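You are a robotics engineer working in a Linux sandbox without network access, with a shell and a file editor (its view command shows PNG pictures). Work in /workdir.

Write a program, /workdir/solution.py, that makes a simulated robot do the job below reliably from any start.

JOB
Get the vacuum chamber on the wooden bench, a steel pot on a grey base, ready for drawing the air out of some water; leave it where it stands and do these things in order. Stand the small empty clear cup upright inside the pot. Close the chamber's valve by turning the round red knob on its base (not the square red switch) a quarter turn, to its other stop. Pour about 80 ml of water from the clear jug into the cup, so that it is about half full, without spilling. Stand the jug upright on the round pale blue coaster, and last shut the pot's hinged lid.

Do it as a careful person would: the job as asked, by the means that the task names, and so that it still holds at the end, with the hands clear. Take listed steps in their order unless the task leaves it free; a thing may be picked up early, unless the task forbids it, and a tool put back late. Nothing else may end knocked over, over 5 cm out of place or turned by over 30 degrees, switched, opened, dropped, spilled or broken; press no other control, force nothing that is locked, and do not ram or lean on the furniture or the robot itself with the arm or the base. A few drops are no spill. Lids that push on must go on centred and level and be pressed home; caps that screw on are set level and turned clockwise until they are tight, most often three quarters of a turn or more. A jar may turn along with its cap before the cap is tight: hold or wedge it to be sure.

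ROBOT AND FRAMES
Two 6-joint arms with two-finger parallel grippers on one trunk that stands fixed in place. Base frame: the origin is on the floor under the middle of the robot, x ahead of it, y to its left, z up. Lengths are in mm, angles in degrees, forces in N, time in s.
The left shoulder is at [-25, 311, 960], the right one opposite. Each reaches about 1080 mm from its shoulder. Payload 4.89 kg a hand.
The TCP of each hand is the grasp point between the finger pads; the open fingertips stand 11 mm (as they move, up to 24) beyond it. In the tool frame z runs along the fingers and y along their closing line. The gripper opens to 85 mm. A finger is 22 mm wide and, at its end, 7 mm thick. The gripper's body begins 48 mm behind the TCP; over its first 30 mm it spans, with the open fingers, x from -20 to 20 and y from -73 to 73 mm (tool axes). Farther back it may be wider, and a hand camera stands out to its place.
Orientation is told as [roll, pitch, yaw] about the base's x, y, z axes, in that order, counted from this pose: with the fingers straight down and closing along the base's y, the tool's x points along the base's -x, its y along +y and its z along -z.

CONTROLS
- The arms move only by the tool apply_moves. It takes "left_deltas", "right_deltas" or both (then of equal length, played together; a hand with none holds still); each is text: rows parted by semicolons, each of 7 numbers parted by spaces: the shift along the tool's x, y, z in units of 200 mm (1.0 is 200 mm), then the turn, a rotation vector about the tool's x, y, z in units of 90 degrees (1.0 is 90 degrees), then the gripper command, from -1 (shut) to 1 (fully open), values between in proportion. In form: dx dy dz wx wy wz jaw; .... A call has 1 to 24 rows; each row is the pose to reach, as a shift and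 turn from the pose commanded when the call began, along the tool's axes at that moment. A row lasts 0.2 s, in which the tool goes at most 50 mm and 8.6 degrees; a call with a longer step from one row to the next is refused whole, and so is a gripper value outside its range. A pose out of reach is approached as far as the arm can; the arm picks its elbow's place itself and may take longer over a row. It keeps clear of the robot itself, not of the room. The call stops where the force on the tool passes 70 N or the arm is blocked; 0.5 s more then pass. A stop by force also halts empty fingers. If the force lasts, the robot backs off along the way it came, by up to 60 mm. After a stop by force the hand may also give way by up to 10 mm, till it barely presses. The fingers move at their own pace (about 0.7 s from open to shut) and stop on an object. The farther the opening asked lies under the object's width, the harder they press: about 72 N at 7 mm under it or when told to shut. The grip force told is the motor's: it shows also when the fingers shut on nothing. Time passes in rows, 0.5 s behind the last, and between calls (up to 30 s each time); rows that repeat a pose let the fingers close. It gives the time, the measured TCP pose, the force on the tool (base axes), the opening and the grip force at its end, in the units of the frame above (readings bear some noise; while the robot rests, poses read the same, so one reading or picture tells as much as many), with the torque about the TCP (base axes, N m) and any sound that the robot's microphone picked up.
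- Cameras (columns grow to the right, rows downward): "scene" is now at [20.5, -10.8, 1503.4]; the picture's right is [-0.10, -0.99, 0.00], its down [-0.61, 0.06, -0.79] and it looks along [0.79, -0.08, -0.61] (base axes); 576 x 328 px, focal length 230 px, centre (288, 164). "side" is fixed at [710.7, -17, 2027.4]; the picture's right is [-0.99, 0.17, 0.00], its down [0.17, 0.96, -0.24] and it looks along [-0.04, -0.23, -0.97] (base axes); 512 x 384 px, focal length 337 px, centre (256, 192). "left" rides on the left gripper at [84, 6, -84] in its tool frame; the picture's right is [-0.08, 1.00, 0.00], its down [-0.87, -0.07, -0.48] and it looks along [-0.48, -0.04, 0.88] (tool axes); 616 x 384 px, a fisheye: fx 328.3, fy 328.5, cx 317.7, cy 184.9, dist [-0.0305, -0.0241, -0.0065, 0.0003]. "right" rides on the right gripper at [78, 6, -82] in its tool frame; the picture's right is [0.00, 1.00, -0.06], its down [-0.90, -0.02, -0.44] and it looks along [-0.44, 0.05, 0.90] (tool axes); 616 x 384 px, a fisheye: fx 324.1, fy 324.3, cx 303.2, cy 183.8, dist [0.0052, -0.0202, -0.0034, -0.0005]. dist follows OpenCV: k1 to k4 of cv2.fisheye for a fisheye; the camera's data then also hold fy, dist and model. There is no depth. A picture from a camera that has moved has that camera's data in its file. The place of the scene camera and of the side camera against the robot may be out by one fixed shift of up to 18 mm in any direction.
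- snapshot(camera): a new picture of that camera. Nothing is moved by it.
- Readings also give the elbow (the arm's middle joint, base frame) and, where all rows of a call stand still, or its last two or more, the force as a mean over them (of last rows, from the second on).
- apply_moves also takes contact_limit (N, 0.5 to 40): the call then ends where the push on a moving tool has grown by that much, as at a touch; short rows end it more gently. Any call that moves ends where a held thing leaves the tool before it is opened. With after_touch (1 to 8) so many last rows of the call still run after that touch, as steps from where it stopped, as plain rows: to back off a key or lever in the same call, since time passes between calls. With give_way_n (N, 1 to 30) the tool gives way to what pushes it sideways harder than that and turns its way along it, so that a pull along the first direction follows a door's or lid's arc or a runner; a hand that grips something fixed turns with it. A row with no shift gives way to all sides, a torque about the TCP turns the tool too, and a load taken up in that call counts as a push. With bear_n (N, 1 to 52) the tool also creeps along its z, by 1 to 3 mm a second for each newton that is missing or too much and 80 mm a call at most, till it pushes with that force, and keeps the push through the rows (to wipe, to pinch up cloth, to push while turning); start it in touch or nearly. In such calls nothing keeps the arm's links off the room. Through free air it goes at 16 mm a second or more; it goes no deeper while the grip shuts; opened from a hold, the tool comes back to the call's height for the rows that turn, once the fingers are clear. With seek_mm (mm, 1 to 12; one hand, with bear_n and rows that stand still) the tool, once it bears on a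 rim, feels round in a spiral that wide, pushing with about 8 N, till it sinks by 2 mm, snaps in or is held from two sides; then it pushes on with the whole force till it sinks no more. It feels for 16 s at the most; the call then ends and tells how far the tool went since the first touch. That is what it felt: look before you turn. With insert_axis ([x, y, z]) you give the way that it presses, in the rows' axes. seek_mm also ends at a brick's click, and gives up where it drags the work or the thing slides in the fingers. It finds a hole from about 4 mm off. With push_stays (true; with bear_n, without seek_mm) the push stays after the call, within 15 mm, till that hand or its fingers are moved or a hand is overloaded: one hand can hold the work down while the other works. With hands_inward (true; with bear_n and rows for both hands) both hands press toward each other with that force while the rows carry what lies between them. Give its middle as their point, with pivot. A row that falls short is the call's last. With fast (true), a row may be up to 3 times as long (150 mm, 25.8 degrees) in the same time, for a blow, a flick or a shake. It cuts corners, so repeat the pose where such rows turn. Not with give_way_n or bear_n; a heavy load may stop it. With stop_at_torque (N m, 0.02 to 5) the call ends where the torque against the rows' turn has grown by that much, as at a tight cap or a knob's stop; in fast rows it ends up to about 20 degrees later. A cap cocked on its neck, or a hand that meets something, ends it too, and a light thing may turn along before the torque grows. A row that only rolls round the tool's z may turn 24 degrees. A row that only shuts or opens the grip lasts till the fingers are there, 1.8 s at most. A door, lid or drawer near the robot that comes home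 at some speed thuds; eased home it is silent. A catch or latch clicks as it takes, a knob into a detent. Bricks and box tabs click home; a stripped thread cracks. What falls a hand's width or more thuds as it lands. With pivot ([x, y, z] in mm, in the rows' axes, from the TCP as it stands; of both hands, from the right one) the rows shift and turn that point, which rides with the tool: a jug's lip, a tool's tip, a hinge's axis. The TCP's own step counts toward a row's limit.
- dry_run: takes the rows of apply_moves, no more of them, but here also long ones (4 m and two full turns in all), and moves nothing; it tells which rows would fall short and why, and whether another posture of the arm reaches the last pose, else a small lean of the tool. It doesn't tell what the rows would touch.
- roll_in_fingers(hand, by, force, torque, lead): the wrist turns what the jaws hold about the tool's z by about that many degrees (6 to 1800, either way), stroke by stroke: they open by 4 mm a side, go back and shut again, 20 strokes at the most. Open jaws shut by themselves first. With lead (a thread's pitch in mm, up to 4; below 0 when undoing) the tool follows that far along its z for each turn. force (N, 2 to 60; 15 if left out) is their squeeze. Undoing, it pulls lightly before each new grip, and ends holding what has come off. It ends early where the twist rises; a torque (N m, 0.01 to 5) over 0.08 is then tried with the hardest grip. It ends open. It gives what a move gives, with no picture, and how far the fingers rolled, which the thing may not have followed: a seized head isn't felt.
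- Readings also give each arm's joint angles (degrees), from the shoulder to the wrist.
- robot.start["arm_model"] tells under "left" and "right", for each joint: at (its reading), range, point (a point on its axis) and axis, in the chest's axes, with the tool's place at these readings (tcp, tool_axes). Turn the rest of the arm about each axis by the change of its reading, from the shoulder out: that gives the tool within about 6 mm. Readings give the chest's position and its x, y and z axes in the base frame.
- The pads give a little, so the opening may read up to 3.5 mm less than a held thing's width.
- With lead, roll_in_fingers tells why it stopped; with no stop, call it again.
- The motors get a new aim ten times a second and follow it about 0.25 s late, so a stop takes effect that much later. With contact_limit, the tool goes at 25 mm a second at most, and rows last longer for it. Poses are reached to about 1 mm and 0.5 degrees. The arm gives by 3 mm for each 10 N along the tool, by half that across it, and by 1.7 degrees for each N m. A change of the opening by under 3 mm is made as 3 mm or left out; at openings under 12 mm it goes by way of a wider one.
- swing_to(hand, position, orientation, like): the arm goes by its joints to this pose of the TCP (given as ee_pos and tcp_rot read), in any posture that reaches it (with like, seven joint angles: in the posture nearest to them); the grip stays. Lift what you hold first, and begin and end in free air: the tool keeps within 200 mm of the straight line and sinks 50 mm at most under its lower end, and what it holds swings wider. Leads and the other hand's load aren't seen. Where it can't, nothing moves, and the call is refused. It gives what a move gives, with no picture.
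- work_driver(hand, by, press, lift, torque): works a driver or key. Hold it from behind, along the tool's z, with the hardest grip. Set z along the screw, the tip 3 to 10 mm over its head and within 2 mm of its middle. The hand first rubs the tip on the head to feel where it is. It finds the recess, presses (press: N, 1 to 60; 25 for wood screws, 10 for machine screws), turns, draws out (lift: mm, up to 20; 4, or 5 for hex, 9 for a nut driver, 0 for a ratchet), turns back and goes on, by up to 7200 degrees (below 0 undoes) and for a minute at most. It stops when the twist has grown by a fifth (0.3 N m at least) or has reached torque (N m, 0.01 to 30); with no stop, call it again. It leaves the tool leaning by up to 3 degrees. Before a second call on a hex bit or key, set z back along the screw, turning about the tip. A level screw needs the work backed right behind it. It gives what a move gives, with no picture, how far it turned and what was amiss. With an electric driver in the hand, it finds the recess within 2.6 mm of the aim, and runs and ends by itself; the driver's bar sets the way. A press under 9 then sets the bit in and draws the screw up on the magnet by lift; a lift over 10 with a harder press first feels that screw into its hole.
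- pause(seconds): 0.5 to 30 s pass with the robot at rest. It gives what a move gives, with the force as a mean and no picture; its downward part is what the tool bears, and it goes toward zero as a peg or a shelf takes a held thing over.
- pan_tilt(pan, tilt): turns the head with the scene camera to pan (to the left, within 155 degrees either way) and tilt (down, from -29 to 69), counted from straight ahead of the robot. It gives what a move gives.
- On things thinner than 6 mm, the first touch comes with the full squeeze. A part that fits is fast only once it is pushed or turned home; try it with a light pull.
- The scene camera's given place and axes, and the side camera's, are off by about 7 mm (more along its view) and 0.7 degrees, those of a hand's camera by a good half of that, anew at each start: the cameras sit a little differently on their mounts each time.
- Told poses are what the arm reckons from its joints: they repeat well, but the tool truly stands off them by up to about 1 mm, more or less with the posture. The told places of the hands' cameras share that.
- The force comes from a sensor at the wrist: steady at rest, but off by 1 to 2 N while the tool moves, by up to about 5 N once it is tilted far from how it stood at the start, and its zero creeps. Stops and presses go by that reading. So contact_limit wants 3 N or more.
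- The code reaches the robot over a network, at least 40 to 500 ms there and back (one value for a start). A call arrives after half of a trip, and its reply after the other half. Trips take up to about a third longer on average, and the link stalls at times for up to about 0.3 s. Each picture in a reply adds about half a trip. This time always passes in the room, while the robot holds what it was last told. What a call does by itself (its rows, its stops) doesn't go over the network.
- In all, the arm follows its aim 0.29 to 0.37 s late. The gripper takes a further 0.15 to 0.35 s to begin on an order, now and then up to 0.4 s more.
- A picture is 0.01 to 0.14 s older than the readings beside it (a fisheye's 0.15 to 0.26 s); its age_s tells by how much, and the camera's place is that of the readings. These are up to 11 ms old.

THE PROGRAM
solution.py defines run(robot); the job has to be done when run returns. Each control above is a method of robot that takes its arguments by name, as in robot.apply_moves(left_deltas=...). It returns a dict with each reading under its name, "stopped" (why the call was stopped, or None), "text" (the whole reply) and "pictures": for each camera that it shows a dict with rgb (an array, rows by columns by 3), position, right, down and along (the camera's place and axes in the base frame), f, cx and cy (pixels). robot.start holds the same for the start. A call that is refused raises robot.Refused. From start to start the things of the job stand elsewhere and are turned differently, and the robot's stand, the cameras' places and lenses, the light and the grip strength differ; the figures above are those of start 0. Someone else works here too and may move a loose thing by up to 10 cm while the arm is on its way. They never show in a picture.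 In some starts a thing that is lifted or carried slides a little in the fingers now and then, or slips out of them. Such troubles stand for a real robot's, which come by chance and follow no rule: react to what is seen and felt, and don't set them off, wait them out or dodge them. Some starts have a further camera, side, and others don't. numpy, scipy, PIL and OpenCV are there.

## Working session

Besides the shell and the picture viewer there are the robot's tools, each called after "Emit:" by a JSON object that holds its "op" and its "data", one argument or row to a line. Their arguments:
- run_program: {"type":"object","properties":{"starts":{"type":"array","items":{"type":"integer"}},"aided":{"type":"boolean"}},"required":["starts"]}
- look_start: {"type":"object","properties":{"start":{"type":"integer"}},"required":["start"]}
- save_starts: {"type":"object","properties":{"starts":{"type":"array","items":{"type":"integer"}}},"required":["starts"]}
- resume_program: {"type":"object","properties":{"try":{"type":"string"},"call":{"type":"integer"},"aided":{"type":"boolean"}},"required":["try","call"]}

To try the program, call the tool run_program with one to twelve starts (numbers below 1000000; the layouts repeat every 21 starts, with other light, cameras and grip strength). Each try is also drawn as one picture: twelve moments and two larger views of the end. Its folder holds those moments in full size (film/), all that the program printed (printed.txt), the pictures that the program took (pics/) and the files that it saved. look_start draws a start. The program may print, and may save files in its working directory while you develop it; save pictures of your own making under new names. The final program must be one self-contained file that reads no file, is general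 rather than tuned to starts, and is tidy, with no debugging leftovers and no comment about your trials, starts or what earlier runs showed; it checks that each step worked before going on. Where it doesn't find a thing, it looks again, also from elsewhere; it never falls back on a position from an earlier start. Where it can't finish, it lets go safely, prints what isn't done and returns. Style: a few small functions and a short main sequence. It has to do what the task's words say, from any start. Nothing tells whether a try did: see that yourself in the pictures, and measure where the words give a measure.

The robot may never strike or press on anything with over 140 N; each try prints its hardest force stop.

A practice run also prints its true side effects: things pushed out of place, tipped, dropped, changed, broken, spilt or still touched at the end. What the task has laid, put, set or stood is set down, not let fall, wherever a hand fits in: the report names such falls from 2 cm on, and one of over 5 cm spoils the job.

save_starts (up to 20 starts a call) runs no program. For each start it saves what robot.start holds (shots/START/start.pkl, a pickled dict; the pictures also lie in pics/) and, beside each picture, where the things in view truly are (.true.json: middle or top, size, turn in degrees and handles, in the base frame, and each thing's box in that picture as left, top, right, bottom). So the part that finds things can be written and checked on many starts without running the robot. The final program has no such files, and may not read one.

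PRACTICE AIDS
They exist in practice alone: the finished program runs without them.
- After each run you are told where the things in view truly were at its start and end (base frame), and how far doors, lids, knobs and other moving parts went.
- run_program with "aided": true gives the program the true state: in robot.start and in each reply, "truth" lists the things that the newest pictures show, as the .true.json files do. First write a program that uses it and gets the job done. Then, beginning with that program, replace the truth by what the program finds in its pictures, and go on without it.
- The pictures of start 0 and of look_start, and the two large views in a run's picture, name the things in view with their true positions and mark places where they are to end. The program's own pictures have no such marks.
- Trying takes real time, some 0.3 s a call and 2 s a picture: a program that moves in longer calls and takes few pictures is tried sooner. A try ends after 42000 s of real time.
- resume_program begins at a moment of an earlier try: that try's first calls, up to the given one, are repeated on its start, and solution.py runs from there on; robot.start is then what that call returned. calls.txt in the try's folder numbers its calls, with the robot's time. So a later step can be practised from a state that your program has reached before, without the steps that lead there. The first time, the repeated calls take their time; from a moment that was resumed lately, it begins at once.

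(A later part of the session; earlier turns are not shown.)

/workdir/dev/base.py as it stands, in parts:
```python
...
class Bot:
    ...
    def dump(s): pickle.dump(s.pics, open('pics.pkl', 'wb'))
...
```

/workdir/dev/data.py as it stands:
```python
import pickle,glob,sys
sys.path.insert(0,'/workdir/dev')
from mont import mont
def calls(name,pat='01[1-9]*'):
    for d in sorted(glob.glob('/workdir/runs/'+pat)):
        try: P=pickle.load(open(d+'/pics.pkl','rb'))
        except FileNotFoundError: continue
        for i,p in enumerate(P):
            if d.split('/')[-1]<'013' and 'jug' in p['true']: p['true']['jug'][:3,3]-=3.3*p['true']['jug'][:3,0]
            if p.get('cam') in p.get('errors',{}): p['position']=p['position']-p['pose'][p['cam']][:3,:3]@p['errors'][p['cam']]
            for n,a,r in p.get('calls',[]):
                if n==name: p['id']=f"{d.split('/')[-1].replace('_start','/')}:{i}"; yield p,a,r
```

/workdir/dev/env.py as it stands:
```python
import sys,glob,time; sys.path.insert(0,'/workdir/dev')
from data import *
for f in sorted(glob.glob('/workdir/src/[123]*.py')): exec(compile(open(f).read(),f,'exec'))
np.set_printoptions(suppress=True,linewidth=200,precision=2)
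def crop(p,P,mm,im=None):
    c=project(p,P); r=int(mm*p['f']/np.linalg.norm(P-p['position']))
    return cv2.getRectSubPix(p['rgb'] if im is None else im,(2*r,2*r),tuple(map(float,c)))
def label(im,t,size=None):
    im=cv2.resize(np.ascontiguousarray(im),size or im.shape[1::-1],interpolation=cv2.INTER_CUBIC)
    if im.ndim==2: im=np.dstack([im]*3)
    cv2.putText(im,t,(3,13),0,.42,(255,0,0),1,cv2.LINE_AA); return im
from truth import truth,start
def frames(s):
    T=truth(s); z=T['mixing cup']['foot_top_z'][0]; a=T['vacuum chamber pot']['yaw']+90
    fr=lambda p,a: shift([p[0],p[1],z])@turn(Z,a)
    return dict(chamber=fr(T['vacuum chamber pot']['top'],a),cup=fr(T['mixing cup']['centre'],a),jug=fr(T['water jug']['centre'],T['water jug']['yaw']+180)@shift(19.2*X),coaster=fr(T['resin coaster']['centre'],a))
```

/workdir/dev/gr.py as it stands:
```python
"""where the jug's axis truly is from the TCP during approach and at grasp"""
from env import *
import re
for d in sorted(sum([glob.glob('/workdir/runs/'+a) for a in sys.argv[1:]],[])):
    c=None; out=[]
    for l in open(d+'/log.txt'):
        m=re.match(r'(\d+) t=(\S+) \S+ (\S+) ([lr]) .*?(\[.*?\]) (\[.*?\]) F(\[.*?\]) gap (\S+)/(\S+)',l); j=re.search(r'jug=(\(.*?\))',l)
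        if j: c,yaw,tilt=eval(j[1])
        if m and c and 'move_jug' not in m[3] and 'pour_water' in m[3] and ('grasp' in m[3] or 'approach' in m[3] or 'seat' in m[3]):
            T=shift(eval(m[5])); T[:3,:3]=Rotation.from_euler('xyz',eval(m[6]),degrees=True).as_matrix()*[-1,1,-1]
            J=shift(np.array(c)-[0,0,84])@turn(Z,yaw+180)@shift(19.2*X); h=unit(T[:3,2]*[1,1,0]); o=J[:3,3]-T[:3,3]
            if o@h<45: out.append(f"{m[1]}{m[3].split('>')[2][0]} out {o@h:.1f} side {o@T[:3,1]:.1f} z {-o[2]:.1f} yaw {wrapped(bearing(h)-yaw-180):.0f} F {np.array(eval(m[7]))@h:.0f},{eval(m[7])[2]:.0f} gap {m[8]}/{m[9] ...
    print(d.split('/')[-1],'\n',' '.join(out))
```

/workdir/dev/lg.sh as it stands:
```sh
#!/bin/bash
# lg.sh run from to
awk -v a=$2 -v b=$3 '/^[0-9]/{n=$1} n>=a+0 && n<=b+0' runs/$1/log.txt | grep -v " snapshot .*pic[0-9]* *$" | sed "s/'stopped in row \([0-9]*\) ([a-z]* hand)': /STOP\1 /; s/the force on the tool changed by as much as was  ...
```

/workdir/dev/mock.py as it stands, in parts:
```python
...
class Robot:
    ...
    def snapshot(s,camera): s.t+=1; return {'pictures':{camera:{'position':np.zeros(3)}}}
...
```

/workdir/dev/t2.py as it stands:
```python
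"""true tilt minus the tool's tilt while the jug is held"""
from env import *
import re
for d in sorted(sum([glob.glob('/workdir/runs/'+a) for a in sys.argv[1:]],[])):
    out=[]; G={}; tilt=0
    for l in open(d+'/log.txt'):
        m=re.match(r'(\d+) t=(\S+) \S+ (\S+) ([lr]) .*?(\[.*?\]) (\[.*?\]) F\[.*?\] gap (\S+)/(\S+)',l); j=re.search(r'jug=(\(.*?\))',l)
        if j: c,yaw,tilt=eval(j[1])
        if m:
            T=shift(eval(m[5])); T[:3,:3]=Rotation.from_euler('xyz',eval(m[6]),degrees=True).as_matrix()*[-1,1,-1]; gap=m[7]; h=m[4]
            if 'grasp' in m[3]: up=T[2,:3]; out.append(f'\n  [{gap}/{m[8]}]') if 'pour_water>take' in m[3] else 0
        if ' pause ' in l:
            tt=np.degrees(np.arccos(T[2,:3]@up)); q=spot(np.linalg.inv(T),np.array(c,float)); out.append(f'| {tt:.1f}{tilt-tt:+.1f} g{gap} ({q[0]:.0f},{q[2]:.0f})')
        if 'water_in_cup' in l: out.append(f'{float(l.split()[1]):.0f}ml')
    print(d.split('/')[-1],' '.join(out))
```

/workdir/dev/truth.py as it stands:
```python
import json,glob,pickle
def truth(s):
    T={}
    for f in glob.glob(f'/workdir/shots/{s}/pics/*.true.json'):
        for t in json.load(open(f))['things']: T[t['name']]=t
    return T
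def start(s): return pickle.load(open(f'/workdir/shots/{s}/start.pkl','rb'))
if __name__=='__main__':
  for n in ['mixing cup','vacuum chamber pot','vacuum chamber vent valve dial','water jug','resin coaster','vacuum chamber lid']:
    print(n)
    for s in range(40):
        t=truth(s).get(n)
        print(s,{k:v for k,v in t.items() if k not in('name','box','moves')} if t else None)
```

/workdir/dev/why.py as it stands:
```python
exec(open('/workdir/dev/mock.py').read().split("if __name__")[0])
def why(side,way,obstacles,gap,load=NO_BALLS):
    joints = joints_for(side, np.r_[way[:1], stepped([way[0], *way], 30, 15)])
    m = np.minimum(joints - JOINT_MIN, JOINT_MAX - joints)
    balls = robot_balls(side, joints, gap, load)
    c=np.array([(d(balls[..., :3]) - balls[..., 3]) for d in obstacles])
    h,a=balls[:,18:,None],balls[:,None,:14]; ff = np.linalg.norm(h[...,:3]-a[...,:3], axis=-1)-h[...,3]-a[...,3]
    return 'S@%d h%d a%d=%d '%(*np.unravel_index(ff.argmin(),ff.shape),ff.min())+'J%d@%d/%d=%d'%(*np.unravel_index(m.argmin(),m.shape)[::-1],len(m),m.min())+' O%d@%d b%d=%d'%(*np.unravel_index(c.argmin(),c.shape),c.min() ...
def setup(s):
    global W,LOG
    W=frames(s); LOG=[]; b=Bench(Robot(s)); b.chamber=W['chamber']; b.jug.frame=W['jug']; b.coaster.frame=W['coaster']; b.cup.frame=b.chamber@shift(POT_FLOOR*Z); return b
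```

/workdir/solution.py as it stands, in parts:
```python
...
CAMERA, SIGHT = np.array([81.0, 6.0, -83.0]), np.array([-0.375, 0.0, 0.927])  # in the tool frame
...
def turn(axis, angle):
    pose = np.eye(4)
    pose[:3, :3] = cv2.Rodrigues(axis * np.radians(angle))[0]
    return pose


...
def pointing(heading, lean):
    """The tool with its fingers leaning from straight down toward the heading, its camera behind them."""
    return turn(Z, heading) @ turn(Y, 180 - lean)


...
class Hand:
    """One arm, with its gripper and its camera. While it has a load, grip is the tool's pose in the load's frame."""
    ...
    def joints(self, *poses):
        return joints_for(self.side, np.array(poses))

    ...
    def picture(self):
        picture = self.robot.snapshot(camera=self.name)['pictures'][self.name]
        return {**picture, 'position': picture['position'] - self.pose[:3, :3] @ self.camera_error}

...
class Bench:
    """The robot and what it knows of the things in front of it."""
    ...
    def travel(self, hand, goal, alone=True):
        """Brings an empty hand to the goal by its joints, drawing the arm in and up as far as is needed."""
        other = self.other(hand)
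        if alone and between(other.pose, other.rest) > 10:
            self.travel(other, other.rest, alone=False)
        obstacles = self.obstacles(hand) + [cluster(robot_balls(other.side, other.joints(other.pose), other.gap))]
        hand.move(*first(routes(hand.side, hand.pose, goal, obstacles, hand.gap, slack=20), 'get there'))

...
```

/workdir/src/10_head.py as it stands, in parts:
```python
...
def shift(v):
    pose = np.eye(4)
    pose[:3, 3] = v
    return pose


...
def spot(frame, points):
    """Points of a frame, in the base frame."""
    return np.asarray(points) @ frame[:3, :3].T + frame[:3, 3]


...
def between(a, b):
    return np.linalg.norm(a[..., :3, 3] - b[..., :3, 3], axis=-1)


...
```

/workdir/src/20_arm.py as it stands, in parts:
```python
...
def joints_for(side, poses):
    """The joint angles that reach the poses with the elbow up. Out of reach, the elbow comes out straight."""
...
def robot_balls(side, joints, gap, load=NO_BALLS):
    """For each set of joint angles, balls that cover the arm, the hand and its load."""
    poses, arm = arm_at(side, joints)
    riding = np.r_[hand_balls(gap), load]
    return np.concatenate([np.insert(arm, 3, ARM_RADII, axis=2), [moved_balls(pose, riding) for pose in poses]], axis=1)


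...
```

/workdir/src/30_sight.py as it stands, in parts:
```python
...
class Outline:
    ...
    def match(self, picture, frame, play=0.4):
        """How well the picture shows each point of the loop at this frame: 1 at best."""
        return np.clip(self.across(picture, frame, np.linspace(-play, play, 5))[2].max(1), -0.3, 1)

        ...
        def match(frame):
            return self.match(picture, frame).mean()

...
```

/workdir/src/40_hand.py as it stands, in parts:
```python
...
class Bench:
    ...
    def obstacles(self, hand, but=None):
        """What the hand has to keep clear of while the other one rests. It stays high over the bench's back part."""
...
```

Emit:
{"op": "run_program", "data": {
  "starts": [19,20,43,47,50,53,54,58],
  "aided": true
}}

```text
start 19: the program ran to its end; ended at 436 s after 157 calls; force stops 0; side effects: none; picture: runs/023_start19/film.png
truly, at the start (base frame, mm): mixing cup middle [811.0, -302.0, 843.0], turned -173.0 degrees; vacuum chamber pot top [792.0, -19.0, 864.0], turned -88.0 degrees; vacuum chamber vent valve dial middle [674.0, -91.0, 833.0], turned to 90.0 degrees (shut 0.0, open 90.0); water jug middle [799.0, 395.0, 892.0], turned 97.0 degrees; resin coaster middle [678.0, 213.0, 812.0], turned -148.0 degrees; vacuum chamber lid middle [884.0, -15.0, 1057.0], turned to 90.7 degrees (shut 0.0, open 95.0)
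truly, at the end (base frame, mm): mixing cup middle [793.0, -18.0, 899.0], turned -173.0 degrees; vacuum chamber pot top [792.0, -19.0, 864.0], turned -87.0 degrees; vacuum chamber vent valve dial middle [675.0, -93.0, 833.0], turned to 0.0 degrees (shut 0.0, open 90.0); water jug middle [678.0, 233.0, 900.0], turned 101.0 degrees; resin coaster middle [678.0, 213.0, 812.0], turned -148.0 degrees; vacuum chamber lid middle [790.0, -20.0, 966.0], turned to -0.0 degrees (shut 0.0, open 95.0)
truly, parts that move: vacuum chamber vent valve dial turns from 0 (shut) to 90 (open) degrees: 90 at the start, -0 to 90 on the way, 0 at the end; vacuum chamber lid turns from 0 (shut) to 95 (open) degrees: 90.7 at the start, -0 to 90.7 on the way, -0 at the end; vacuum chamber pump switch turns from 0 (shut) to 44 (open) degrees: -0 at the start, -0 to -0 on the way, -0 at the end; switch opener lever turns from 60 (shut) to 0 (open) degrees: 60 at the start, 60 to 60 on the way, 60 at the end; test keyboard control key slides from 0 (shut) to 4 (open) mm: -0 at the start, -0 to -0 on the way, -0 at the end; test keyboard system key slides from 0 (shut) to 4 (open) mm: -0 at the start, -0 to -0 on the way, -0 at the end; test keyboard alt key slides from 0 (shut) to 4 (open) mm: -0 at the start, -0 to -0 on the way, -0 at the end; test keyboard shift key slides from 0 (shut) to 4 (open) mm: -0 at the start, -0 to -0 on the way, -0 at the end
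All done.
camera errors [[1.0, 6.1, 3.5], [-4.0, -2.3, 3.2]]

start 20: the program ran to its end; ended at 397 s after 152 calls; force stops 0; side effects: none; picture: runs/023_start20/film.png
truly, at the start (base frame, mm): mixing cup middle [526.0, -296.0, 841.0], turned -43.0 degrees; vacuum chamber pot top [541.0, 17.0, 862.0], turned -90.0 degrees; vacuum chamber vent valve dial middle [421.0, -51.0, 831.0], turned to 90.0 degrees (shut 0.0, open 90.0); water jug middle [486.0, 478.0, 890.0], turned 135.0 degrees; resin coaster middle [434.0, 196.0, 810.0], turned -109.0 degrees; vacuum chamber lid middle [640.0, 17.0, 1055.0], turned to 95.0 degrees (shut 0.0, open 95.0); switch opener lever middle [686.0, 405.0, 1022.0], turned to 60.0 degrees (shut 60.0, open 0.0)
truly, at the end (base frame, mm): mixing cup middle [542.0, 16.0, 897.0], turned -133.0 degrees; vacuum chamber pot top [541.0, 17.0, 862.0], turned -90.0 degrees; vacuum chamber vent valve dial middle [421.0, -50.0, 831.0], turned to 0.0 degrees (shut 0.0, open 90.0); water jug middle [452.0, 189.0, 898.0], turned -12.0 degrees; resin coaster middle [434.0, 196.0, 810.0], turned -109.0 degrees; vacuum chamber lid middle [539.0, 17.0, 964.0], turned to -0.0 degrees (shut 0.0, open 95.0)
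truly, parts that move: vacuum chamber vent valve dial turns from 0 (shut) to 90 (open) degrees: 90 at the start, -0 to 90 on the way, 0 at the end; vacuum chamber lid turns from 0 (shut) to 95 (open) degrees: 95 at the start, -0 to 95 on the way, -0 at the end; switch opener lever turns from 60 (shut) to 0 (open) degrees: 60 at the start, 60 to 60 on the way, 60 at the end; vacuum chamber pump switch turns from 0 (shut) to 44 (open) degrees: -0 at the start, -0 to -0 on the way, -0 at the end; test keyboard shift key slides from 0 (shut) to 4 (open) mm: -0 at the start, -0 to -0 on the way, -0 at the end; test keyboard caps key slides from 0 (shut) to 4 (open) mm: -0 at the start, -0 to -0 on the way, -0 at the end; test keyboard tab key slides from 0 (shut) to 4 (open) mm: -0 at the start, -0 to -0 on the way, -0 at the end; test keyboard space key slides from 0 (shut) to 4 (open) mm: -0 at the start, -0 to -0 on the way, -0 at the end
All done.
camera errors [[1.8, -3.3, -8.9], [-9.3, 4.7, 9.9]]

start 43: the program ran to its end; ended at 468 s after 147 calls; force stops 0; side effects: none; picture: runs/023_start43/film.png
truly, at the start (base frame, mm): mixing cup middle [682.0, -344.0, 844.0], turned -102.0 degrees; vacuum chamber pot top [743.0, -194.0, 865.0], turned -88.0 degrees; vacuum chamber vent valve dial middle [625.0, -265.0, 834.0], turned to 90.0 degrees (shut 0.0, open 90.0); water jug middle [648.0, 294.0, 893.0], turned -178.0 degrees; resin coaster middle [633.0, 25.0, 813.0], turned 106.0 degrees; vacuum chamber lid middle [842.0, -191.0, 1058.0], turned to 95.0 degrees (shut 0.0, open 95.0)
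truly, at the end (base frame, mm): mixing cup middle [744.0, -194.0, 900.0], turned -148.0 degrees; vacuum chamber pot top [743.0, -193.0, 865.0], turned -89.0 degrees; vacuum chamber vent valve dial middle [624.0, -263.0, 834.0], turned to 0.0 degrees (shut 0.0, open 90.0); water jug middle [637.0, 7.0, 901.0], turned -78.0 degrees; resin coaster middle [633.0, 25.0, 813.0], turned 106.0 degrees; vacuum chamber lid middle [741.0, -193.0, 967.0], turned to -0.0 degrees (shut 0.0, open 95.0)
truly, parts that move: vacuum chamber vent valve dial turns from 0 (shut) to 90 (open) degrees: 90 at the start, -0 to 90 on the way, 0 at the end; vacuum chamber lid turns from 0 (shut) to 95 (open) degrees: 95 at the start, -0 to 95 on the way, -0 at the end; vacuum chamber pump switch turns from 0 (shut) to 44 (open) degrees: -0 at the start, -0 to -0 on the way, -0 at the end; vacuum chamber gauge needle turns from 0 (shut) to 245 (open) degrees: -0 at the start, -0 to -0 on the way, -0 at the end; switch opener lever turns from 60 (shut) to 0 (open) degrees: 60 at the start, 60 to 60 on the way, 60 at the end; test keyboard control key slides from 0 (shut) to 4 (open) mm: -0 at the start, -0 to -0 on the way, -0 at the end; test keyboard system key slides from 0 (shut) to 4 (open) mm: -0 at the start, -0 to -0 on the way, -0 at the end; test keyboard alt key slides from 0 (shut) to 4 (open) mm: -0 at the start, -0 to -0 on the way, -0 at the end
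All done.
camera errors [[-6.0, -4.2, -3.1], [-2.6, 5.3, -0.7]]

start 47: the program ran to its end; ended at 356 s after 128 calls; force stops 0; side effects: none; picture: runs/023_start47/film.png
truly, at the start (base frame, mm): mixing cup middle [441.0, -304.0, 845.0], turned -2.0 degrees; vacuum chamber pot top [513.0, -72.0, 865.0], turned -95.0 degrees; vacuum chamber vent valve dial middle [387.0, -129.0, 834.0], turned to 90.0 degrees (shut 0.0, open 90.0); water jug middle [502.0, 135.0, 893.0], turned 123.0 degrees; resin coaster middle [440.0, 316.0, 813.0], turned 99.0 degrees; vacuum chamber lid middle [611.0, -81.0, 1058.0], turned to 95.0 degrees (shut 0.0, open 95.0)
truly, at the end (base frame, mm): mixing cup middle [528.0, -66.0, 901.0], turned -2.0 degrees; vacuum chamber pot top [529.0, -66.0, 865.0], turned -96.0 degrees; vacuum chamber vent valve dial middle [403.0, -122.0, 834.0], turned to 0.0 degrees (shut 0.0, open 90.0); water jug middle [493.0, 129.0, 893.0], turned 124.0 degrees; resin coaster middle [440.0, 316.0, 813.0], turned 99.0 degrees; vacuum chamber lid middle [627.0, -76.0, 1058.0], turned to 95.0 degrees (shut 0.0, open 95.0)
truly, parts that move: vacuum chamber vent valve dial turns from 0 (shut) to 90 (open) degrees: 90 at the start, -0 to 90 on the way, 0 at the end; vacuum chamber lid turns from 0 (shut) to 95 (open) degrees: 95 at the start, 95 to 95 on the way, 95 at the end; vacuum chamber pump switch turns from 0 (shut) to 44 (open) degrees: -0 at the start, -0 to -0 on the way, -0 at the end; switch opener lever turns from 60 (shut) to 0 (open) degrees: 60 at the start, 60 to 60 on the way, 60 at the end; hot-swap board test button slides from 0 (shut) to 2 (open) mm: -0 at the start, -0 to -0 on the way,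 -0 at the end; test keyboard shift key slides from 0 (shut) to 4 (open) mm: -0 at the start, -0 to -0 on the way, -0 at the end; test keyboard caps key slides from 0 (shut) to 4 (open) mm: -0 at the start, -0 to -0 on the way, -0 at the end; test keyboard tab key slides from 0 (shut) to 4 (open) mm: -0 at the start, -0 to -0 on the way, -0 at the end
pour_water: the cup is not seen under the jug
pour_water: the jug caught on something
Not done: pour water, stand jug, shut lid
camera errors [[-2.7, 2.2, -0.8], [-0.2, -5.6, -4.7]]

start 50: the program ran to its end; ended at 482 s after 171 calls; force stops 0; side effects: none; picture: runs/023_start50/film.png
truly, at the start (base frame, mm): mixing cup middle [455.0, -433.0, 830.0], turned 46.0 degrees; vacuum chamber pot top [427.0, 16.0, 851.0], turned -84.0 degrees; vacuum chamber vent valve dial middle [315.0, -64.0, 820.0], turned to 90.0 degrees (shut 0.0, open 90.0); water jug middle [414.0, 371.0, 879.0], turned 83.0 degrees; resin coaster middle [325.0, 206.0, 799.0], turned -116.0 degrees; vacuum chamber lid middle [526.0, 26.0, 1044.0], turned to 95.0 degrees (shut 0.0, open 95.0); switch opener lever middle [621.0, 393.0, 1011.0], turned to 60.0 degrees (shut 60.0, open 0.0)
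truly, at the end (base frame, mm): mixing cup middle [428.0, 15.0, 886.0], turned 46.0 degrees; vacuum chamber pot top [427.0, 16.0, 851.0], turned -84.0 degrees; vacuum chamber vent valve dial middle [315.0, -64.0, 820.0], turned to 0.0 degrees (shut 0.0, open 90.0); water jug middle [306.0, 209.0, 887.0], turned 168.0 degrees; resin coaster middle [325.0, 206.0, 799.0], turned -116.0 degrees; vacuum chamber lid middle [425.0, 16.0, 953.0], turned to -0.0 degrees (shut 0.0, open 95.0)
truly, parts that move: vacuum chamber vent valve dial turns from 0 (shut) to 90 (open) degrees: 90 at the start, -0 to 90 on the way, 0 at the end; vacuum chamber lid turns from 0 (shut) to 95 (open) degrees: 95 at the start, -0 to 95 on the way, -0 at the end; switch opener lever turns from 60 (shut) to 0 (open) degrees: 60 at the start, 60 to 60 on the way, 60 at the end; vacuum chamber pump switch turns from 0 (shut) to 44 (open) degrees: -0 at the start, -0 to -0 on the way, -0 at the end; test keyboard control key slides from 0 (shut) to 4 (open) mm: -0 at the start, -0 to -0 on the way, -0 at the end; test keyboard system key slides from 0 (shut) to 4 (open) mm: -0 at the start, -0 to -0 on the way, -0 at the end; test keyboard shift key slides from 0 (shut) to 4 (open) mm: -0 at the start, -0 to -0 on the way, -0 at the end; test keyboard alt key slides from 0 (shut) to 4 (open) mm: -0 at the start, -0 to -0 on the way, -0 at the end
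All done.
camera errors [[-0.8, 1.7, 0.2], [2.0, 0.4, -3.4]]

start 53: the program ran to its end; ended at 481 s after 177 calls; force stops 0; side effects: none; picture: runs/023_start53/film.png
truly, at the start (base frame, mm): mixing cup middle [1010.0, -236.0, 840.0], turned 128.0 degrees; vacuum chamber pot top [830.0, 121.0, 860.0], turned -50.0 degrees; vacuum chamber vent valve dial middle [782.0, -8.0, 829.0], turned to 90.0 degrees (shut 0.0, open 90.0); water jug middle [491.0, 416.0, 888.0], turned 44.0 degrees; resin coaster middle [644.0, 205.0, 808.0], turned -45.0 degrees; vacuum chamber lid middle [906.0, 185.0, 1053.0], turned to 94.9 degrees (shut 0.0, open 95.0)
truly, at the end (base frame, mm): mixing cup middle [841.0, 127.0, 896.0], turned 140.0 degrees; vacuum chamber pot top [830.0, 121.0, 860.0], turned -50.0 degrees; vacuum chamber vent valve dial middle [782.0, -8.0, 829.0], turned to 0.0 degrees (shut 0.0, open 90.0); water jug middle [663.0, 198.0, 896.0], turned -18.0 degrees; resin coaster middle [644.0, 205.0, 808.0], turned -45.0 degrees; vacuum chamber lid middle [828.0, 120.0, 963.0], turned to -0.0 degrees (shut 0.0, open 95.0)
truly, parts that move: vacuum chamber vent valve dial turns from 0 (shut) to 90 (open) degrees: 90 at the start, -0 to 90 on the way, 0 at the end; vacuum chamber lid turns from 0 (shut) to 95 (open) degrees: 94.9 at the start, -0 to 94.9 on the way, -0 at the end; vacuum chamber pump switch turns from 0 (shut) to 44 (open) degrees: -0 at the start, -0 to -0 on the way, -0 at the end; switch opener lever turns from 60 (shut) to 0 (open) degrees: 60 at the start, 60 to 60 on the way, 60 at the end; vacuum chamber gauge needle turns from 0 (shut) to 245 (open) degrees: -0 at the start, -0 to -0 on the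 way, -0 at the end; test keyboard control key slides from 0 (shut) to 4 (open) mm: -0 at the start, -0 to -0 on the way, -0 at the end; test keyboard system key slides from 0 (shut) to 4 (open) mm: -0 at the start, -0 to -0 on the way, -0 at the end; test keyboard alt key slides from 0 (shut) to 4 (open) mm: -0 at the start, -0 to -0 on the way, -0 at the end
All done.
camera errors [[-8.9, -1.5, -2.2], [-8.8, 1.1, 4.7]]

start 54: the program ran to its end; ended at 472 s after 168 calls; force stops 0; side effects: none; picture: runs/023_start54/film.png
truly, at the start (base frame, mm): mixing cup middle [972.0, -44.0, 826.0], turned -125.0 degrees; vacuum chamber pot top [808.0, 149.0, 847.0], turned -47.0 degrees; vacuum chamber vent valve dial middle [767.0, 17.0, 816.0], turned to 90.0 degrees (shut 0.0, open 90.0); water jug middle [447.0, 443.0, 875.0], turned 135.0 degrees; resin coaster middle [635.0, 273.0, 795.0], turned -159.0 degrees; vacuum chamber lid middle [880.0, 216.0, 1040.0], turned to 95.0 degrees (shut 0.0, open 95.0)
truly, at the end (base frame, mm): mixing cup middle [813.0, 163.0, 882.0], turned -80.0 degrees; vacuum chamber pot top [808.0, 149.0, 847.0], turned -47.0 degrees; vacuum chamber vent valve dial middle [767.0, 17.0, 816.0], turned to 0.0 degrees (shut 0.0, open 90.0); water jug middle [620.0, 286.0, 883.0], turned 143.0 degrees; resin coaster middle [635.0, 273.0, 795.0], turned -159.0 degrees; vacuum chamber lid middle [806.0, 147.0, 949.0], turned to -0.0 degrees (shut 0.0, open 95.0)
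truly, parts that move: vacuum chamber vent valve dial turns from 0 (shut) to 90 (open) degrees: 90 at the start, -0 to 90 on the way, 0 at the end; vacuum chamber lid turns from 0 (shut) to 95 (open) degrees: 95 at the start, -0 to 95 on the way, -0 at the end; vacuum chamber pump switch turns from 0 (shut) to 44 (open) degrees: -0 at the start, -0 to -0 on the way, -0 at the end; vacuum chamber gauge needle turns from 0 (shut) to 245 (open) degrees: -0 at the start, -0 to -0 on the way, -0 at the end; switch opener lever turns from 60 (shut) to 0 (open) degrees: 60 at the start, 60 to 60 on the way, 60 at the end; test keyboard control key slides from 0 (shut) to 4 (open) mm: -0 at the start, -0 to -0 on the way, -0 at the end; test keyboard system key slides from 0 (shut) to 4 (open) mm: -0 at the start, -0 to -0 on the way, -0 at the end; hot-swap board test button slides from 0 (shut) to 2 (open) mm: -0 at the start, -0 to -0 on the way, -0 at the end
shut_lid: the lid is not felt lying on the rim
All done.
camera errors [[4.6, 2.6, -5.8], [3.6, 0.8, -3.8]]

start 58: the program ran to its end; ended at 383 s after 141 calls; force stops 0; side effects: none; picture: runs/023_start58/film.png
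truly, at the start (base frame, mm): mixing cup middle [516.0, -378.0, 835.0], turned -97.0 degrees; vacuum chamber pot top [597.0, 63.0, 856.0], turned -89.0 degrees; vacuum chamber vent valve dial middle [478.0, -8.0, 825.0], turned to 90.0 degrees (shut 0.0, open 90.0); water jug middle [496.0, 424.0, 884.0], turned 13.0 degrees; resin coaster middle [487.0, 242.0, 804.0], turned -106.0 degrees; vacuum chamber lid middle [691.0, 65.0, 1049.0], turned to 92.3 degrees (shut 0.0, open 95.0)
truly, at the end (base frame, mm): mixing cup middle [597.0, 63.0, 891.0], turned -97.0 degrees; vacuum chamber pot top [597.0, 63.0, 856.0], turned -89.0 degrees; vacuum chamber vent valve dial middle [478.0, -8.0, 825.0], turned to 0.0 degrees (shut 0.0, open 90.0); water jug middle [507.0, 237.0, 892.0], turned -8.0 degrees; resin coaster middle [487.0, 242.0, 804.0], turned -106.0 degrees; vacuum chamber lid middle [594.0, 62.0, 958.0], turned to -0.0 degrees (shut 0.0, open 95.0)
truly, parts that move: vacuum chamber vent valve dial turns from 0 (shut) to 90 (open) degrees: 90 at the start, -0 to 90 on the way, 0 at the end; vacuum chamber lid turns from 0 (shut) to 95 (open) degrees: 92.3 at the start, -0 to 92.4 on the way, -0 at the end; vacuum chamber pump switch turns from 0 (shut) to 44 (open) degrees: -0 at the start, -0 to -0 on the way, -0 at the end; switch opener lever turns from 60 (shut) to 0 (open) degrees: 60 at the start, 60 to 60 on the way, 60 at the end; brass tip cleaner wool slides from 0 (shut) to 9 (open) mm: -0 at the start, -0 to -0 on the way, -0 at the end; test keyboard control key slides from 0 (shut) to 4 (open) mm: -0 at the start, -0 to -0 on the way, -0 at the end; test keyboard system key slides from 0 (shut) to 4 (open) mm: -0 at the start, -0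 to -0 on the way, -0 at the end; test keyboard shift key slides from 0 (shut) to 4 (open) mm: -0 at the start, -0 to -0 on the way, -0 at the end
All done.
camera errors [[-2.5, 8.2, 2.8], [5.5, -1.1, -4.8]]
```

```bash
cd /workdir/dev && python3 t2.py '023*' | tr -d '\n' | sed 's/023_/\n/g'; echo; python3 gr.py '023*' | grep -o -E "^023.*|[0-9]+g out.*" | tr '\n' ' '; echo; python3 - <<'EOF'
from env import *
import re
for d in sorted(glob.glob('/workdir/runs/023*')):
    P=pickle.load(open(d+'/pics.pkl','rb')); C=P[1]['true']['chamber']
    for l in open(d+'/log.txt'):
        if 'touch_rim' in l and "'contact_limit'" in l:
            m=re.findall(r'\[.*?\]',l); print(d[-8:],spot(np.linalg.inv(C),eval(m[0])).round(1),m[2],re.search(r'gap \S+',l)[0])
    if '47' in d: print([(i,p['tag'][:24],(p['true']['chamber']-C)[:2,3].tolist()) for i,p in enumerate(P) if i>1 and between(p['true']['chamber'],P[i-1]['true']['chamber'])>1.5])
EOF
cd ..; dev/lg.sh 023_start47 40 128 190 400 | grep -v -E "travel|close_valve>set_gap" | tail -50
```

```text
start19   [82.5/81.2] 0ml | 63.7+0.3 g82.5 (36,13) 0ml | 65.9+0.1 g82.5 (35,14) 30ml | 68.5+0.5 g82.5 (35,13) 75ml | 68.8+0.2 g82.5 (35,13) 86ml
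start20   [82.8/96.4] 0ml | 63.6+0.4 g82.8 (36,15) 0ml | 66.0+0.0 g82.8 (36,16) 0ml | 68.4+0.6 g82.8 (35,15) 74ml | 68.7+0.3 g82.8 (35,15) 86ml
start43   [82.9/75.1] 0ml | 63.4+1.6 g81.3 (37,13) 0ml | 66.0+2.0 g81.3 (37,13) 58ml | 66.9+2.1 g80.8 (38,12) 77ml
start47   [82.4/47.3]
start50   [82.8/49.6] 0ml | 63.5+0.5 g82.8 (35,12) 0ml | 66.1-0.1 g82.8 (35,13) 36ml | 68.2-0.2 g82.8 (34,13) 73ml | 68.7+0.3 g82.8 (35,12) 84ml
start53   [82.5/96.0] 0ml | 63.8+1.2 g81.0 (39,12) 0ml | 65.8+1.2 g81.0 (38,11) 48ml | 67.6+1.4 g81.0 (38,12) 78ml
start54   [82.8/67.7] 0ml | 63.5+0.5 g82.8 (35,13) 0ml | 66.0+0.0 g82.8 (35,13) 34ml | 68.2-0.2 g82.8 (35,13) 72ml | 68.9+0.1 g82.8 (35,13) 84ml
start58   [82.2/39.5] 0ml | 63.3-0.3 g82.2 (36,14) 0ml | 66.0-0.0 g82.2 (35,15) 36ml | 68.4+0.6 g82.2 (36,14) 76ml
023_start19  102g out 0.1 side 1.1 z 121.5 yaw 90 F -1,2 gap 82.5/81.2 023_start20  94g out 1.5 side 0.4 z 122.0 yaw 92 F -0,-2 gap 82.8/96.4 023_start43  92g out 2.0 side -0.1 z 121.6 yaw -92 F 0,-2 gap 82.9/75.1 023_start47  103g out 1.5 side 1.4 z 122.5 yaw 90 F 0,-2 gap 82.4/47.3 023_start50  114g out -0.7 side 0.5 z 120.7 yaw -91 F 2,7 gap 82.8/49.6 023_start53  123g out 1.5 side -0.5 z 121.7 yaw -90 F -1,1 gap 82.5/96.0 023_start54  99g out 0.3 side 1.0 z 121.2 yaw 89 F -4,-4 gap 82.8/67.7 023_start58  89g out 1.1 side 1.4 z 122.6 yaw 90 F -2,-1 gap 82.2/39.5 
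_start19 [-75.7  -2.5 174. ] [1.1, -0.5, 3.2] gap 13.5/0.0
_start19 [-75.6  -2.7 174. ] [0.6, -0.2, 1.4] gap 13.5/0.0
_start20 [-79.   -1.6 180.4] [0.0, -0.1, 0.7] gap 13.7/0.4
_start20 [-79.3  -0.6 174.3] [0.3, -0.1, 0.8] gap 13.7/0.1
_start43 [-77.8   0.2 178.9] [-0.2, -0.2, 0.3] gap 13.6/0.1
_start43 [-78.4  -1.2 174.7] [0.3, 0.2, 1.2] gap 13.6/0.0
_start47 [-78.   -1.2 178.9] [-0.4, 0.0, 1.0] gap 14.0/0.0
_start47 [-78.   -1.3 175.3] [-0.6, 0.3, 1.4] gap 14.0/0.0
[(21, 'pour_water>take>_dev_loc', [14.0, 8.0]), (25, 'pour_water>fill_cup>miss', [15.0, 6.0])]
_start50 [-77.   1. 178.] [0.2, 0.0, 0.7] gap 13.6/0.2
_start50 [-77.9   0.6 174.4] [-0.4, -0.4, 1.0] gap 13.6/0.0
_start53 [-77.7   0.2 177.1] [-0.5, -0.4, 0.4] gap 14.1/0.1
_start53 [-77.8  -0.1 174.5] [-0.5, -0.4, 1.3] gap 14.1/0.0
_start54 [-78.1  -1.5 175.3] [0.0, -0.1, 0.2] gap 14.4/0.1
_start54 [-77.8  -0.6 174.5] [0.1, 0.2, 0.6] gap 14.4/0.5
_start58 [-78.5  -1.3 176.7] [-0.7, -0.3, 0.5] gap 14.0/0.1
_start58 [-78.1  -1.2 174.4] [0.0, -1.2, 0.6] gap 14.0/0.1
56 t=140.6 close_valve l {cl7} [371,-127,846] [-0,-24,-5] F[-0,-0,1] gap 30.4/0.1 
57 t=141.9 close_valve l [369,-132,846] [22,-23,-14] F[0,0,1] gap 30.4/0.1 
59 t=148.0 close_valve l {'stop_at_torque': 0.25} [370,-123,846] [-21,-23,3] F[-3,-3,2] gap 21.2/36.4 dial=49.3
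61 t=151.7 close_valve l [370,-131,845] [21,-23,-14] F[-0,0,0] gap 30.0/0.0 
63 t=157.7 close_valve l {'stop_at_torque': 0.25} [371,-123,845] [-21,-23,3] F[-1,-7,0] gap 20.8/32.2 dial=8.2
65 t=161.4 close_valve l [370,-129,846] [21,-23,-14] F[-0,0,0] gap 30.4/0.1 
67 t=164.7 close_valve l {'stop_at_torque': 0.25} [370,-128,846] [10,-24,-9] F[0,-1,1] gap 20.8/37.0 {STOP8 'the torque grew by the amount asked; the commanded pose is now the measured one'}
69 t=168.0 close_valve l [370,-127,846] [6,-24,-8] F[-0,-0,1] gap 21.2/19.1 dial=-0.0
71 t=170.9 close_valve l [333,-123,928] [0,-25,-5] F[-0,0,0] gap 30.0/0.0 
 find_coaster [441,315,807,-5,100] 0.2s
 find_coaster [440,315,807,-5,100] 0.2s
 find_jug [513,117,806,-58,96] 0.7s
 find_jug [513,118,806,-57,100] 0.3s
 find_jug [512,118,807,-56,100] 0.1s
83 t=209.9 take>approach r {cl6} [483,99,1005] [0,-15,33] F[-0,0,0] gap 85.2/0.0 
 find_jug [510,117,809,-56,53] 0.0s
85 t=214.2 take>approach r {cl6} [443,73,939] [-1,-70,34] F[-0,1,-0] gap 85.2/0.1 
86 t=218.9 take>approach r {cl6} [508,117,934] [0,-70,33] F[0,0,-6] gap 85.2/0.0 {'the right forearm leant on something,up to 84 N': '','hardest press of base,trunk or arm so far': '59 N','s
87 t=223.3 take>approach r [504,105,1068] [0,-15,32] F[-0,0,0] gap 85.2/0.1 {'hardest press of base,trunk or arm so far': '59 N','stops so far': '1'} jug=([492,128,893],125,0)
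 find_jug [503,110,806,-55,100] 0.3s
 find_jug [503,112,807,-56,100] 0.3s
 find_jug [503,112,808,-55,96] 0.0s
98 t=253.3 take>approach r {cl6} [473,93,1006] [0,-15,33] F[-0,0,0] gap 85.2/0.1 {'hardest press of base,trunk or arm so far': '59 N','stops so far': '1'} 
 find_jug [500,111,810,-55,48] 0.0s
100 t=257.6 take>approach r {cl6} [434,66,939] [0,-70,34] F[-0,0,-0] gap 85.2/0.1 {'hardest press of base,trunk or arm so far': '59 N','stops so far': '1'} 
101 t=261.7 take>approach r {cl6} [502,112,928] [0,-69,33] F[-0,0,-1] gap 85.2/0.0 {'hardest press of base,trunk or arm so far': '59 N','stops so far': '1'} 
102 t=262.6 take>approach r {cl6} [502,112,932] [-0,-69,34] F[-1,1,-4] gap 85.2/0.0 {'hardest press of base,trunk or arm so far': '59 N','stops so far': '1'} 
103 t=263.9 take>grasp>set_gap r [502,112,932] [-1,-69,35] F[-0,1,-1] gap 82.4/47.3 {'hardest press of base,trunk or arm so far': '59 N','stops so far': '1'} jug=([493,129,894],124,0)
104 t=268.7 carry r {cl18} [556,142,966] [7,-69,-2] F[0,-0,-8] gap 82.4/46.6 {'hardest press of base,trunk or arm so far': '59 N','stops so far': '1'} jug=([557,164,929],95,4)
105 t=273.5 carry r {cl18} [558,122,1064] [66,-47,-54] F[0,0,-9] gap 82.4/46.8 {'the right forearm leant on something,up to 20 N': '','hardest press of base,trunk or arm so far': '59 N','sto
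106 t=278.2 carry r {cl18} [530,52,1093] [73,-37,-58] F[0,0,-9] gap 82.4/46.9 {'hardest press of base,trunk or arm so far': '59 N','stops so far': '1'} jug=([528,94,1084],95,51)
107 t=282.7 carry r {cl18} [507,2,1053] [74,-37,-59] F[0,0,-8] gap 82.4/46.6 {'hardest press of base,trunk or arm so far': '59 N','stops so far': '1'} jug=([506,44,1043],96,50)
108 t=285.4 fill_cup>missing r [484,-41,1101] [54,-30,-47] F[0,0,-8] gap 82.4/46.6 {'hardest press of base,trunk or arm so far': '59 N','stops so far': '1'} jug=([479,-1,1090],78,50)
110 t=288.3 fill_cup>missing r [508,2,1053] [73,-37,-58] F[0,0,-9] gap 82.4/46.9 {'hardest press of base,trunk or arm so far': '59 N','stops so far': '1'} jug=([507,44,1044],95,51)
111 t=293.0 clear_hands>put_back>carry r {cl18} [531,55,1093] [73,-37,-59] F[0,0,-8] gap 82.4/46.5 {'hardest press of base,trunk or arm so far': '59 N','stops so far': '1'} jug=([529,97,1083
112 t=297.6 clear_hands>put_back>carry r {cl18} [558,121,1066] [67,-46,-54] F[0,0,-8] gap 82.4/46.8 {'hardest press of base,trunk or arm so far': '59 N','stops so far': '1'} jug=([557,161,10
113 t=300.9 clear_hands>put_back>carry r {cl18} [556,133,1010] [44,-63,-35] F[0,0,-8] gap 82.4/46.8 {'the right forearm leant on something,up to 18 N': '','hardest press of base,trunk or arm
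114 t=305.4 clear_hands>put_back>carry r {cl18} [557,135,997] [34,-65,-27] F[1,0,-8] gap 82.4/46.5 {'the right forearm leant on something,up to 27 N': '','hardest press of base,trunk or arm 
115 t=309.9 clear_hands>put_back>carry r {cl18} [559,116,1089] [73,-39,-58] F[0,-0,-9] gap 82.4/46.4 {'the right forearm leant on something,up to 13 N': '','hardest press of base,trunk or ar
116 t=314.4 clear_hands>put_back>carry r {cl18} [521,32,1093] [73,-37,-59] F[0,0,-9] gap 82.4/47.0 {'hardest press of base,trunk or arm so far': '59 N','stops so far': '2'} jug=([520,74,1083
117 t=318.9 clear_hands>put_back>carry r {cl18} [508,2,1074] [73,-37,-58] F[0,0,-9] gap 82.4/46.8 {'hardest press of base,trunk or arm so far': '59 N','stops so far': '2'} jug=([506,44,1064]
118 t=323.3 clear_hands>put_back>carry r {cl18} [536,67,1093] [73,-37,-58] F[0,-0,-8] gap 82.4/46.8 {'hardest press of base,trunk or arm so far': '59 N','stops so far': '2'} jug=([534,109,10
119 t=327.6 clear_hands>put_back>carry r {cl18} [559,122,1058] [64,-49,-52] F[0,0,-8] gap 82.4/46.5 {'hardest press of base,trunk or arm so far': '59 N','stops so far': '2'} jug=([557,161,10
120 t=331.9 clear_hands>put_back>carry r {cl18} [555,142,970] [10,-69,-5] F[1,0,-7] gap 82.4/46.9 {'hardest press of base,trunk or arm so far': '59 N','stops so far': '2'} jug=([556,164,933]
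121 t=336.3 clear_hands>put_back>carry r {cl18} [503,112,946] [-1,-69,35] F[-0,0,-9] gap 82.4/47.0 {'hardest press of base,trunk or arm so far': '59 N','stops so far': '2'} jug=([494,129,908
122 t=339.2 clear_hands>put_back>set_down r {cl13} [502,112,932] [-2,-70,36] F[-0,0,-2] gap 82.4/46.9 {'hardest press of base,trunk or arm so far': '59 N','stops so far': '2'} jug=([493,129,
123 t=340.4 clear_hands>put_back>set_down r {cl13} [502,112,932] [-2,-70,36] F[0,0,-4] gap 82.4/46.4 {'hardest press of base,trunk or arm so far': '59 N','stops so far': '2',STOP3 'touch} 
124 t=342.4 clear_hands>put_back>set_down>release>set_gap r [502,112,932] [-2,-70,36] F[0,1,-1] gap 85.2/0.1 {'hardest press of base,trunk or arm so far': '59 N','stops so far': '2'} jug=([4
125 t=346.8 clear_hands>put_back>set_down>release r [436,65,941] [2,-69,32] F[0,1,-1] gap 85.2/0.1 {'hardest press of base,trunk or arm so far': '59 N','stops so far': '2'} 
126 t=348.3 clear_hands r [397,38,998] [2,-69,32] F[-0,1,-1] gap 85.2/0.1 {'hardest press of base,trunk or arm so far': '59 N','stops so far': '2'} 
```

```bash
cd /workdir && grep -l "leant" runs/*/log.txt | tr '\n' ' '; echo; grep -h -o -E "'the [a-z ]* leant[^']*'" runs/01[3-9]*/log.txt runs/02*/log.txt | sort | uniq -c; grep -E "^(86|105|113|114|115) " runs/023_start47/log.txt | cut -c1-520; cat > dev/y2.py <<'EOF'
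exec(open('/workdir/dev/why.py').read())
import re
np.set_printoptions(suppress=True,linewidth=200,precision=0)
b=setup(5); h=b.hands[1]; C0=b.chamber.copy()
for l in open('/workdir/runs/023_start47/log.txt'):
    m=re.match(r'(\d+) t=(\S+) \S+ (\S+) ([lr]) .*?(\[.*?\]) (\[.*?\]) F',l)
    if m and int(m[1]) in (85,86,100,101,104,105,113,114,115):
        b.chamber=shift([14,8,0])@C0 if int(m[1])>85 else C0
        T=shift(eval(m[5])); T[:3,:3]=Rotation.from_euler('xyz',eval(m[6]),degrees=True).as_matrix()*[-1,1,-1]
        J=joints_for(1,T[None]); B=robot_balls(1,J,85)[0]; c=np.array([d(B[:,:3])-B[:,3] for d in b.obstacles(h,b.jug)])
        print(m[1],J[0],'pot',c[8,11:18],'base',c[7,11:18].min().round(),spot(np.linalg.inv(b.chamber),B[12:17,:3]).tolist().__repr__()[:0],spot(np.linalg.inv(b.chamber),B[13:16,:3]).ravel())
EOF
python3 dev/y2.py; ls runs/023_start47/film runs/023_start47/pics | tr '\n' ' '
```

```text
runs/023_start47/log.txt 
      1 'the right forearm leant on something, up to 13 N'
      1 'the right forearm leant on something, up to 18 N'
      1 'the right forearm leant on something, up to 20 N'
      1 'the right forearm leant on something, up to 27 N'
      1 'the right forearm leant on something, up to 84 N'
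86 t=218.9 (9s) pour_water>take>approach r {'contact_limit': 6} [508.2, 117.9, 934.1] [0.6, -70.0, 33.3] F[0.5, 0.6, -6.6] gap 85.2/0.0 {'the right forearm leant on something, up to 84 N': '', 'hardest press of base, trunk or arm so far': '59 N', 'stops so far': '1', 'stopped in row 17 (right hand)': 'the arm was blocked; the commanded pose is now the measured one'}  cup=([526, -63, 901], -2.0, 0) jug=([502, 135, 894], 123.0, 0)
105 t=273.5 (10s) pour_water>carry r {'contact_limit': 18} [558.6, 122.2, 1064.0] [66.4, -47.7, -54.2] F[0.7, 0.6, -9.3] gap 82.4/46.8 {'the right forearm leant on something, up to 20 N': '', 'hardest press of base, trunk or arm so far': '59 N', 'stops so far': '1'}  cup=([527, -65, 901], -2.0, 0) jug=([557, 161, 1046], 95.0, 39)
113 t=300.9 (7s) clear_hands>put_back>carry r {'contact_limit': 18} [556.7, 133.7, 1010.3] [44.2, -63.3, -35.9] F[0.8, 0.5, -8.4] gap 82.4/46.8 {'the right forearm leant on something, up to 18 N': '', 'hardest press of base, trunk or arm so far': '59 N', 'stops so far': '2', 'stopped in row 14 (right hand)': 'the arm was blocked (forearm on something outside); the commanded pose is now the measured'}  jug=([556, 164, 980], 95.0, 19)
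114 t=305.4 (11s) clear_hands>put_back>carry r {'contact_limit': 18} [557.3, 135.9, 997.9] [34.5, -65.9, -27.4] F[1.1, 0.2, -8.8] gap 82.4/46.5 {'the right forearm leant on something, up to 27 N': '', 'hardest press of base, trunk or arm so far': '59 N', 'stops so far': '2'}  cup=([528, -65, 901], -2.0, 0) jug=([557, 163, 965], 95.0, 14)
115 t=309.9 (10s) clear_hands>put_back>carry r {'contact_limit': 18} [559.6, 116.5, 1089.5] [73.3, -39.0, -58.6] F[0.1, -0.1, -9.2] gap 82.4/46.4 {'the right forearm leant on something, up to 13 N': '', 'hardest press of base, trunk or arm so far': '59 N', 'stops so far': '2'}  cup=([528, -66, 901], -2.0, 0) jug=([558, 158, 1078], 96.0, 49)
85 [ 43.  36. 128. 234.  99.   3.] pot [156. 118.  98. 110. 153. 137. 147.] base 62.0  [-183. -119.  119. -234.  -73.  119. -286.  -33.  105.]
86 [ 42.  41. 116. 226.  97.   3.] pot [113.  66.  39.  56. 104.  90. 101.] base 30.0  [-138.  -80.  114. -188.  -33.  114. -239.    8.  100.]
100 [ 43.  35. 130. 235.  98.   3.] pot [179. 144. 125. 135. 176. 159. 167.] base 82.0  [-203. -137.  120. -255.  -91.  120. -307.  -52.  105.]
101 [ 42.  41. 117. 228.  97.   3.] pot [115.  72.  47.  62. 108.  94. 103.] base 27.0  [-143.  -87.  109. -193.  -39.  109. -243.    1.   95.]
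104 [ 51.  44.  97. 203. 131.  22.] pot [ 99.  48.  18.  71. 136. 139. 165.] base 65.0  [-127.   53.  154. -184.   92.  154. -242.  123.  140.]
105 [ 45.  33. 104. 209. 116.  48.] pot [160.  99.  40.  62. 108. 134. 174.] base 129.0  [-115.  -11.  225. -169.   33.  225. -222.   71.  211.]
113 [ 48.  39. 101. 206. 125.  33.] pot [126.  68.  17.  60. 120. 132. 165.] base 98.0  [-123.   23.  187. -178.   64.  187. -234.   98.  173.]
114 [ 49.  40.  99. 205. 127.  30.] pot [119.  63.  15.  62. 124. 134. 165.] base 90.0  [-124.   32.  180. -180.   72.  180. -236.  105.  166.]
115 [ 44.  31. 105. 212. 112.  55.] pot [172. 110.  51.  64. 103. 135. 178.] base 140.0  [-111.  -26.  238. -163.   19.  238. -214.   59.  223.]
runs/023_start47/film: 00_0s.png 01_15s.png 02_45s.png 03_62s.png 04_81s.png 05_108s.png 06_132s.png 07_166s.png 08_201s.png 09_244s.png 10_305s.png 11_356s.png  runs/023_start47/pics: 000_left.json 000_left.png 000_right.json 000_right.png 000_scene.json 000_scene.png 000_side.json 000_side.png 001_scene.json 001_scene.png 005_left.json 005_left.png 007_left.json 007_left.png 010_left.json 010_left.png 017_right.json 017_right.png 019_right.json 019_right.png 023_right.json 023_right.png 035_left.json 035_left.png 038_left.json 038_left.png 042_right.json 042_right.png 045_right.json 045_right.png 051_left.json 051_left.png 053_left.json 053_left.png 068_left.json 068_left.png 073_left.json 073_left.png 097_left.json 097_left.png 099_left.json 099_left.png 102_left.json 102_left.png 104_left.json 104_left.png 108_right.json 108_right.png 110_right.json 110_right.png 119_left.json 119_left.png 121_left.json 121_left.png 126_right.json 126_right.png 128_right.json 128_right.png 140_right.json 140_right.png 
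```

```bash
cd /workdir && sed -n '85,88p' runs/023_start47/calls.txt | cut -c1-200; cat > dev/x3.py <<'EOF'

def run(robot):
    print({k: v for k, v in robot.start.items() if k.startswith('right')})
    h = Hand(robot, 'right', 1); print(h.joints(h.pose).round(1))
    pics = [robot.snapshot(camera=c)['pictures'][c] for c in ('scene', 'side')]
    b = Bench(robot); b.chamber = shift([527, -64, 809]) @ turn(Z, -5); l = b.hands[0]
    for heading in (-110, -70):
        P = shift([400, -100, 920]) @ pointing(heading, 30) @ shift(-CAMERA - 430 * SIGHT)
        b.travel(l, P, alone=False); pics.append(l.picture())
    import pickle; pickle.dump((pics, h.pose), open('pics.pkl', 'wb'))
EOF
cat src/*.py dev/x3.py > solution.py
```

```text
85 214.2 s apply_moves
86 218.9 s apply_moves
87 223.3 s apply_moves
88 228.0 s apply_moves
```

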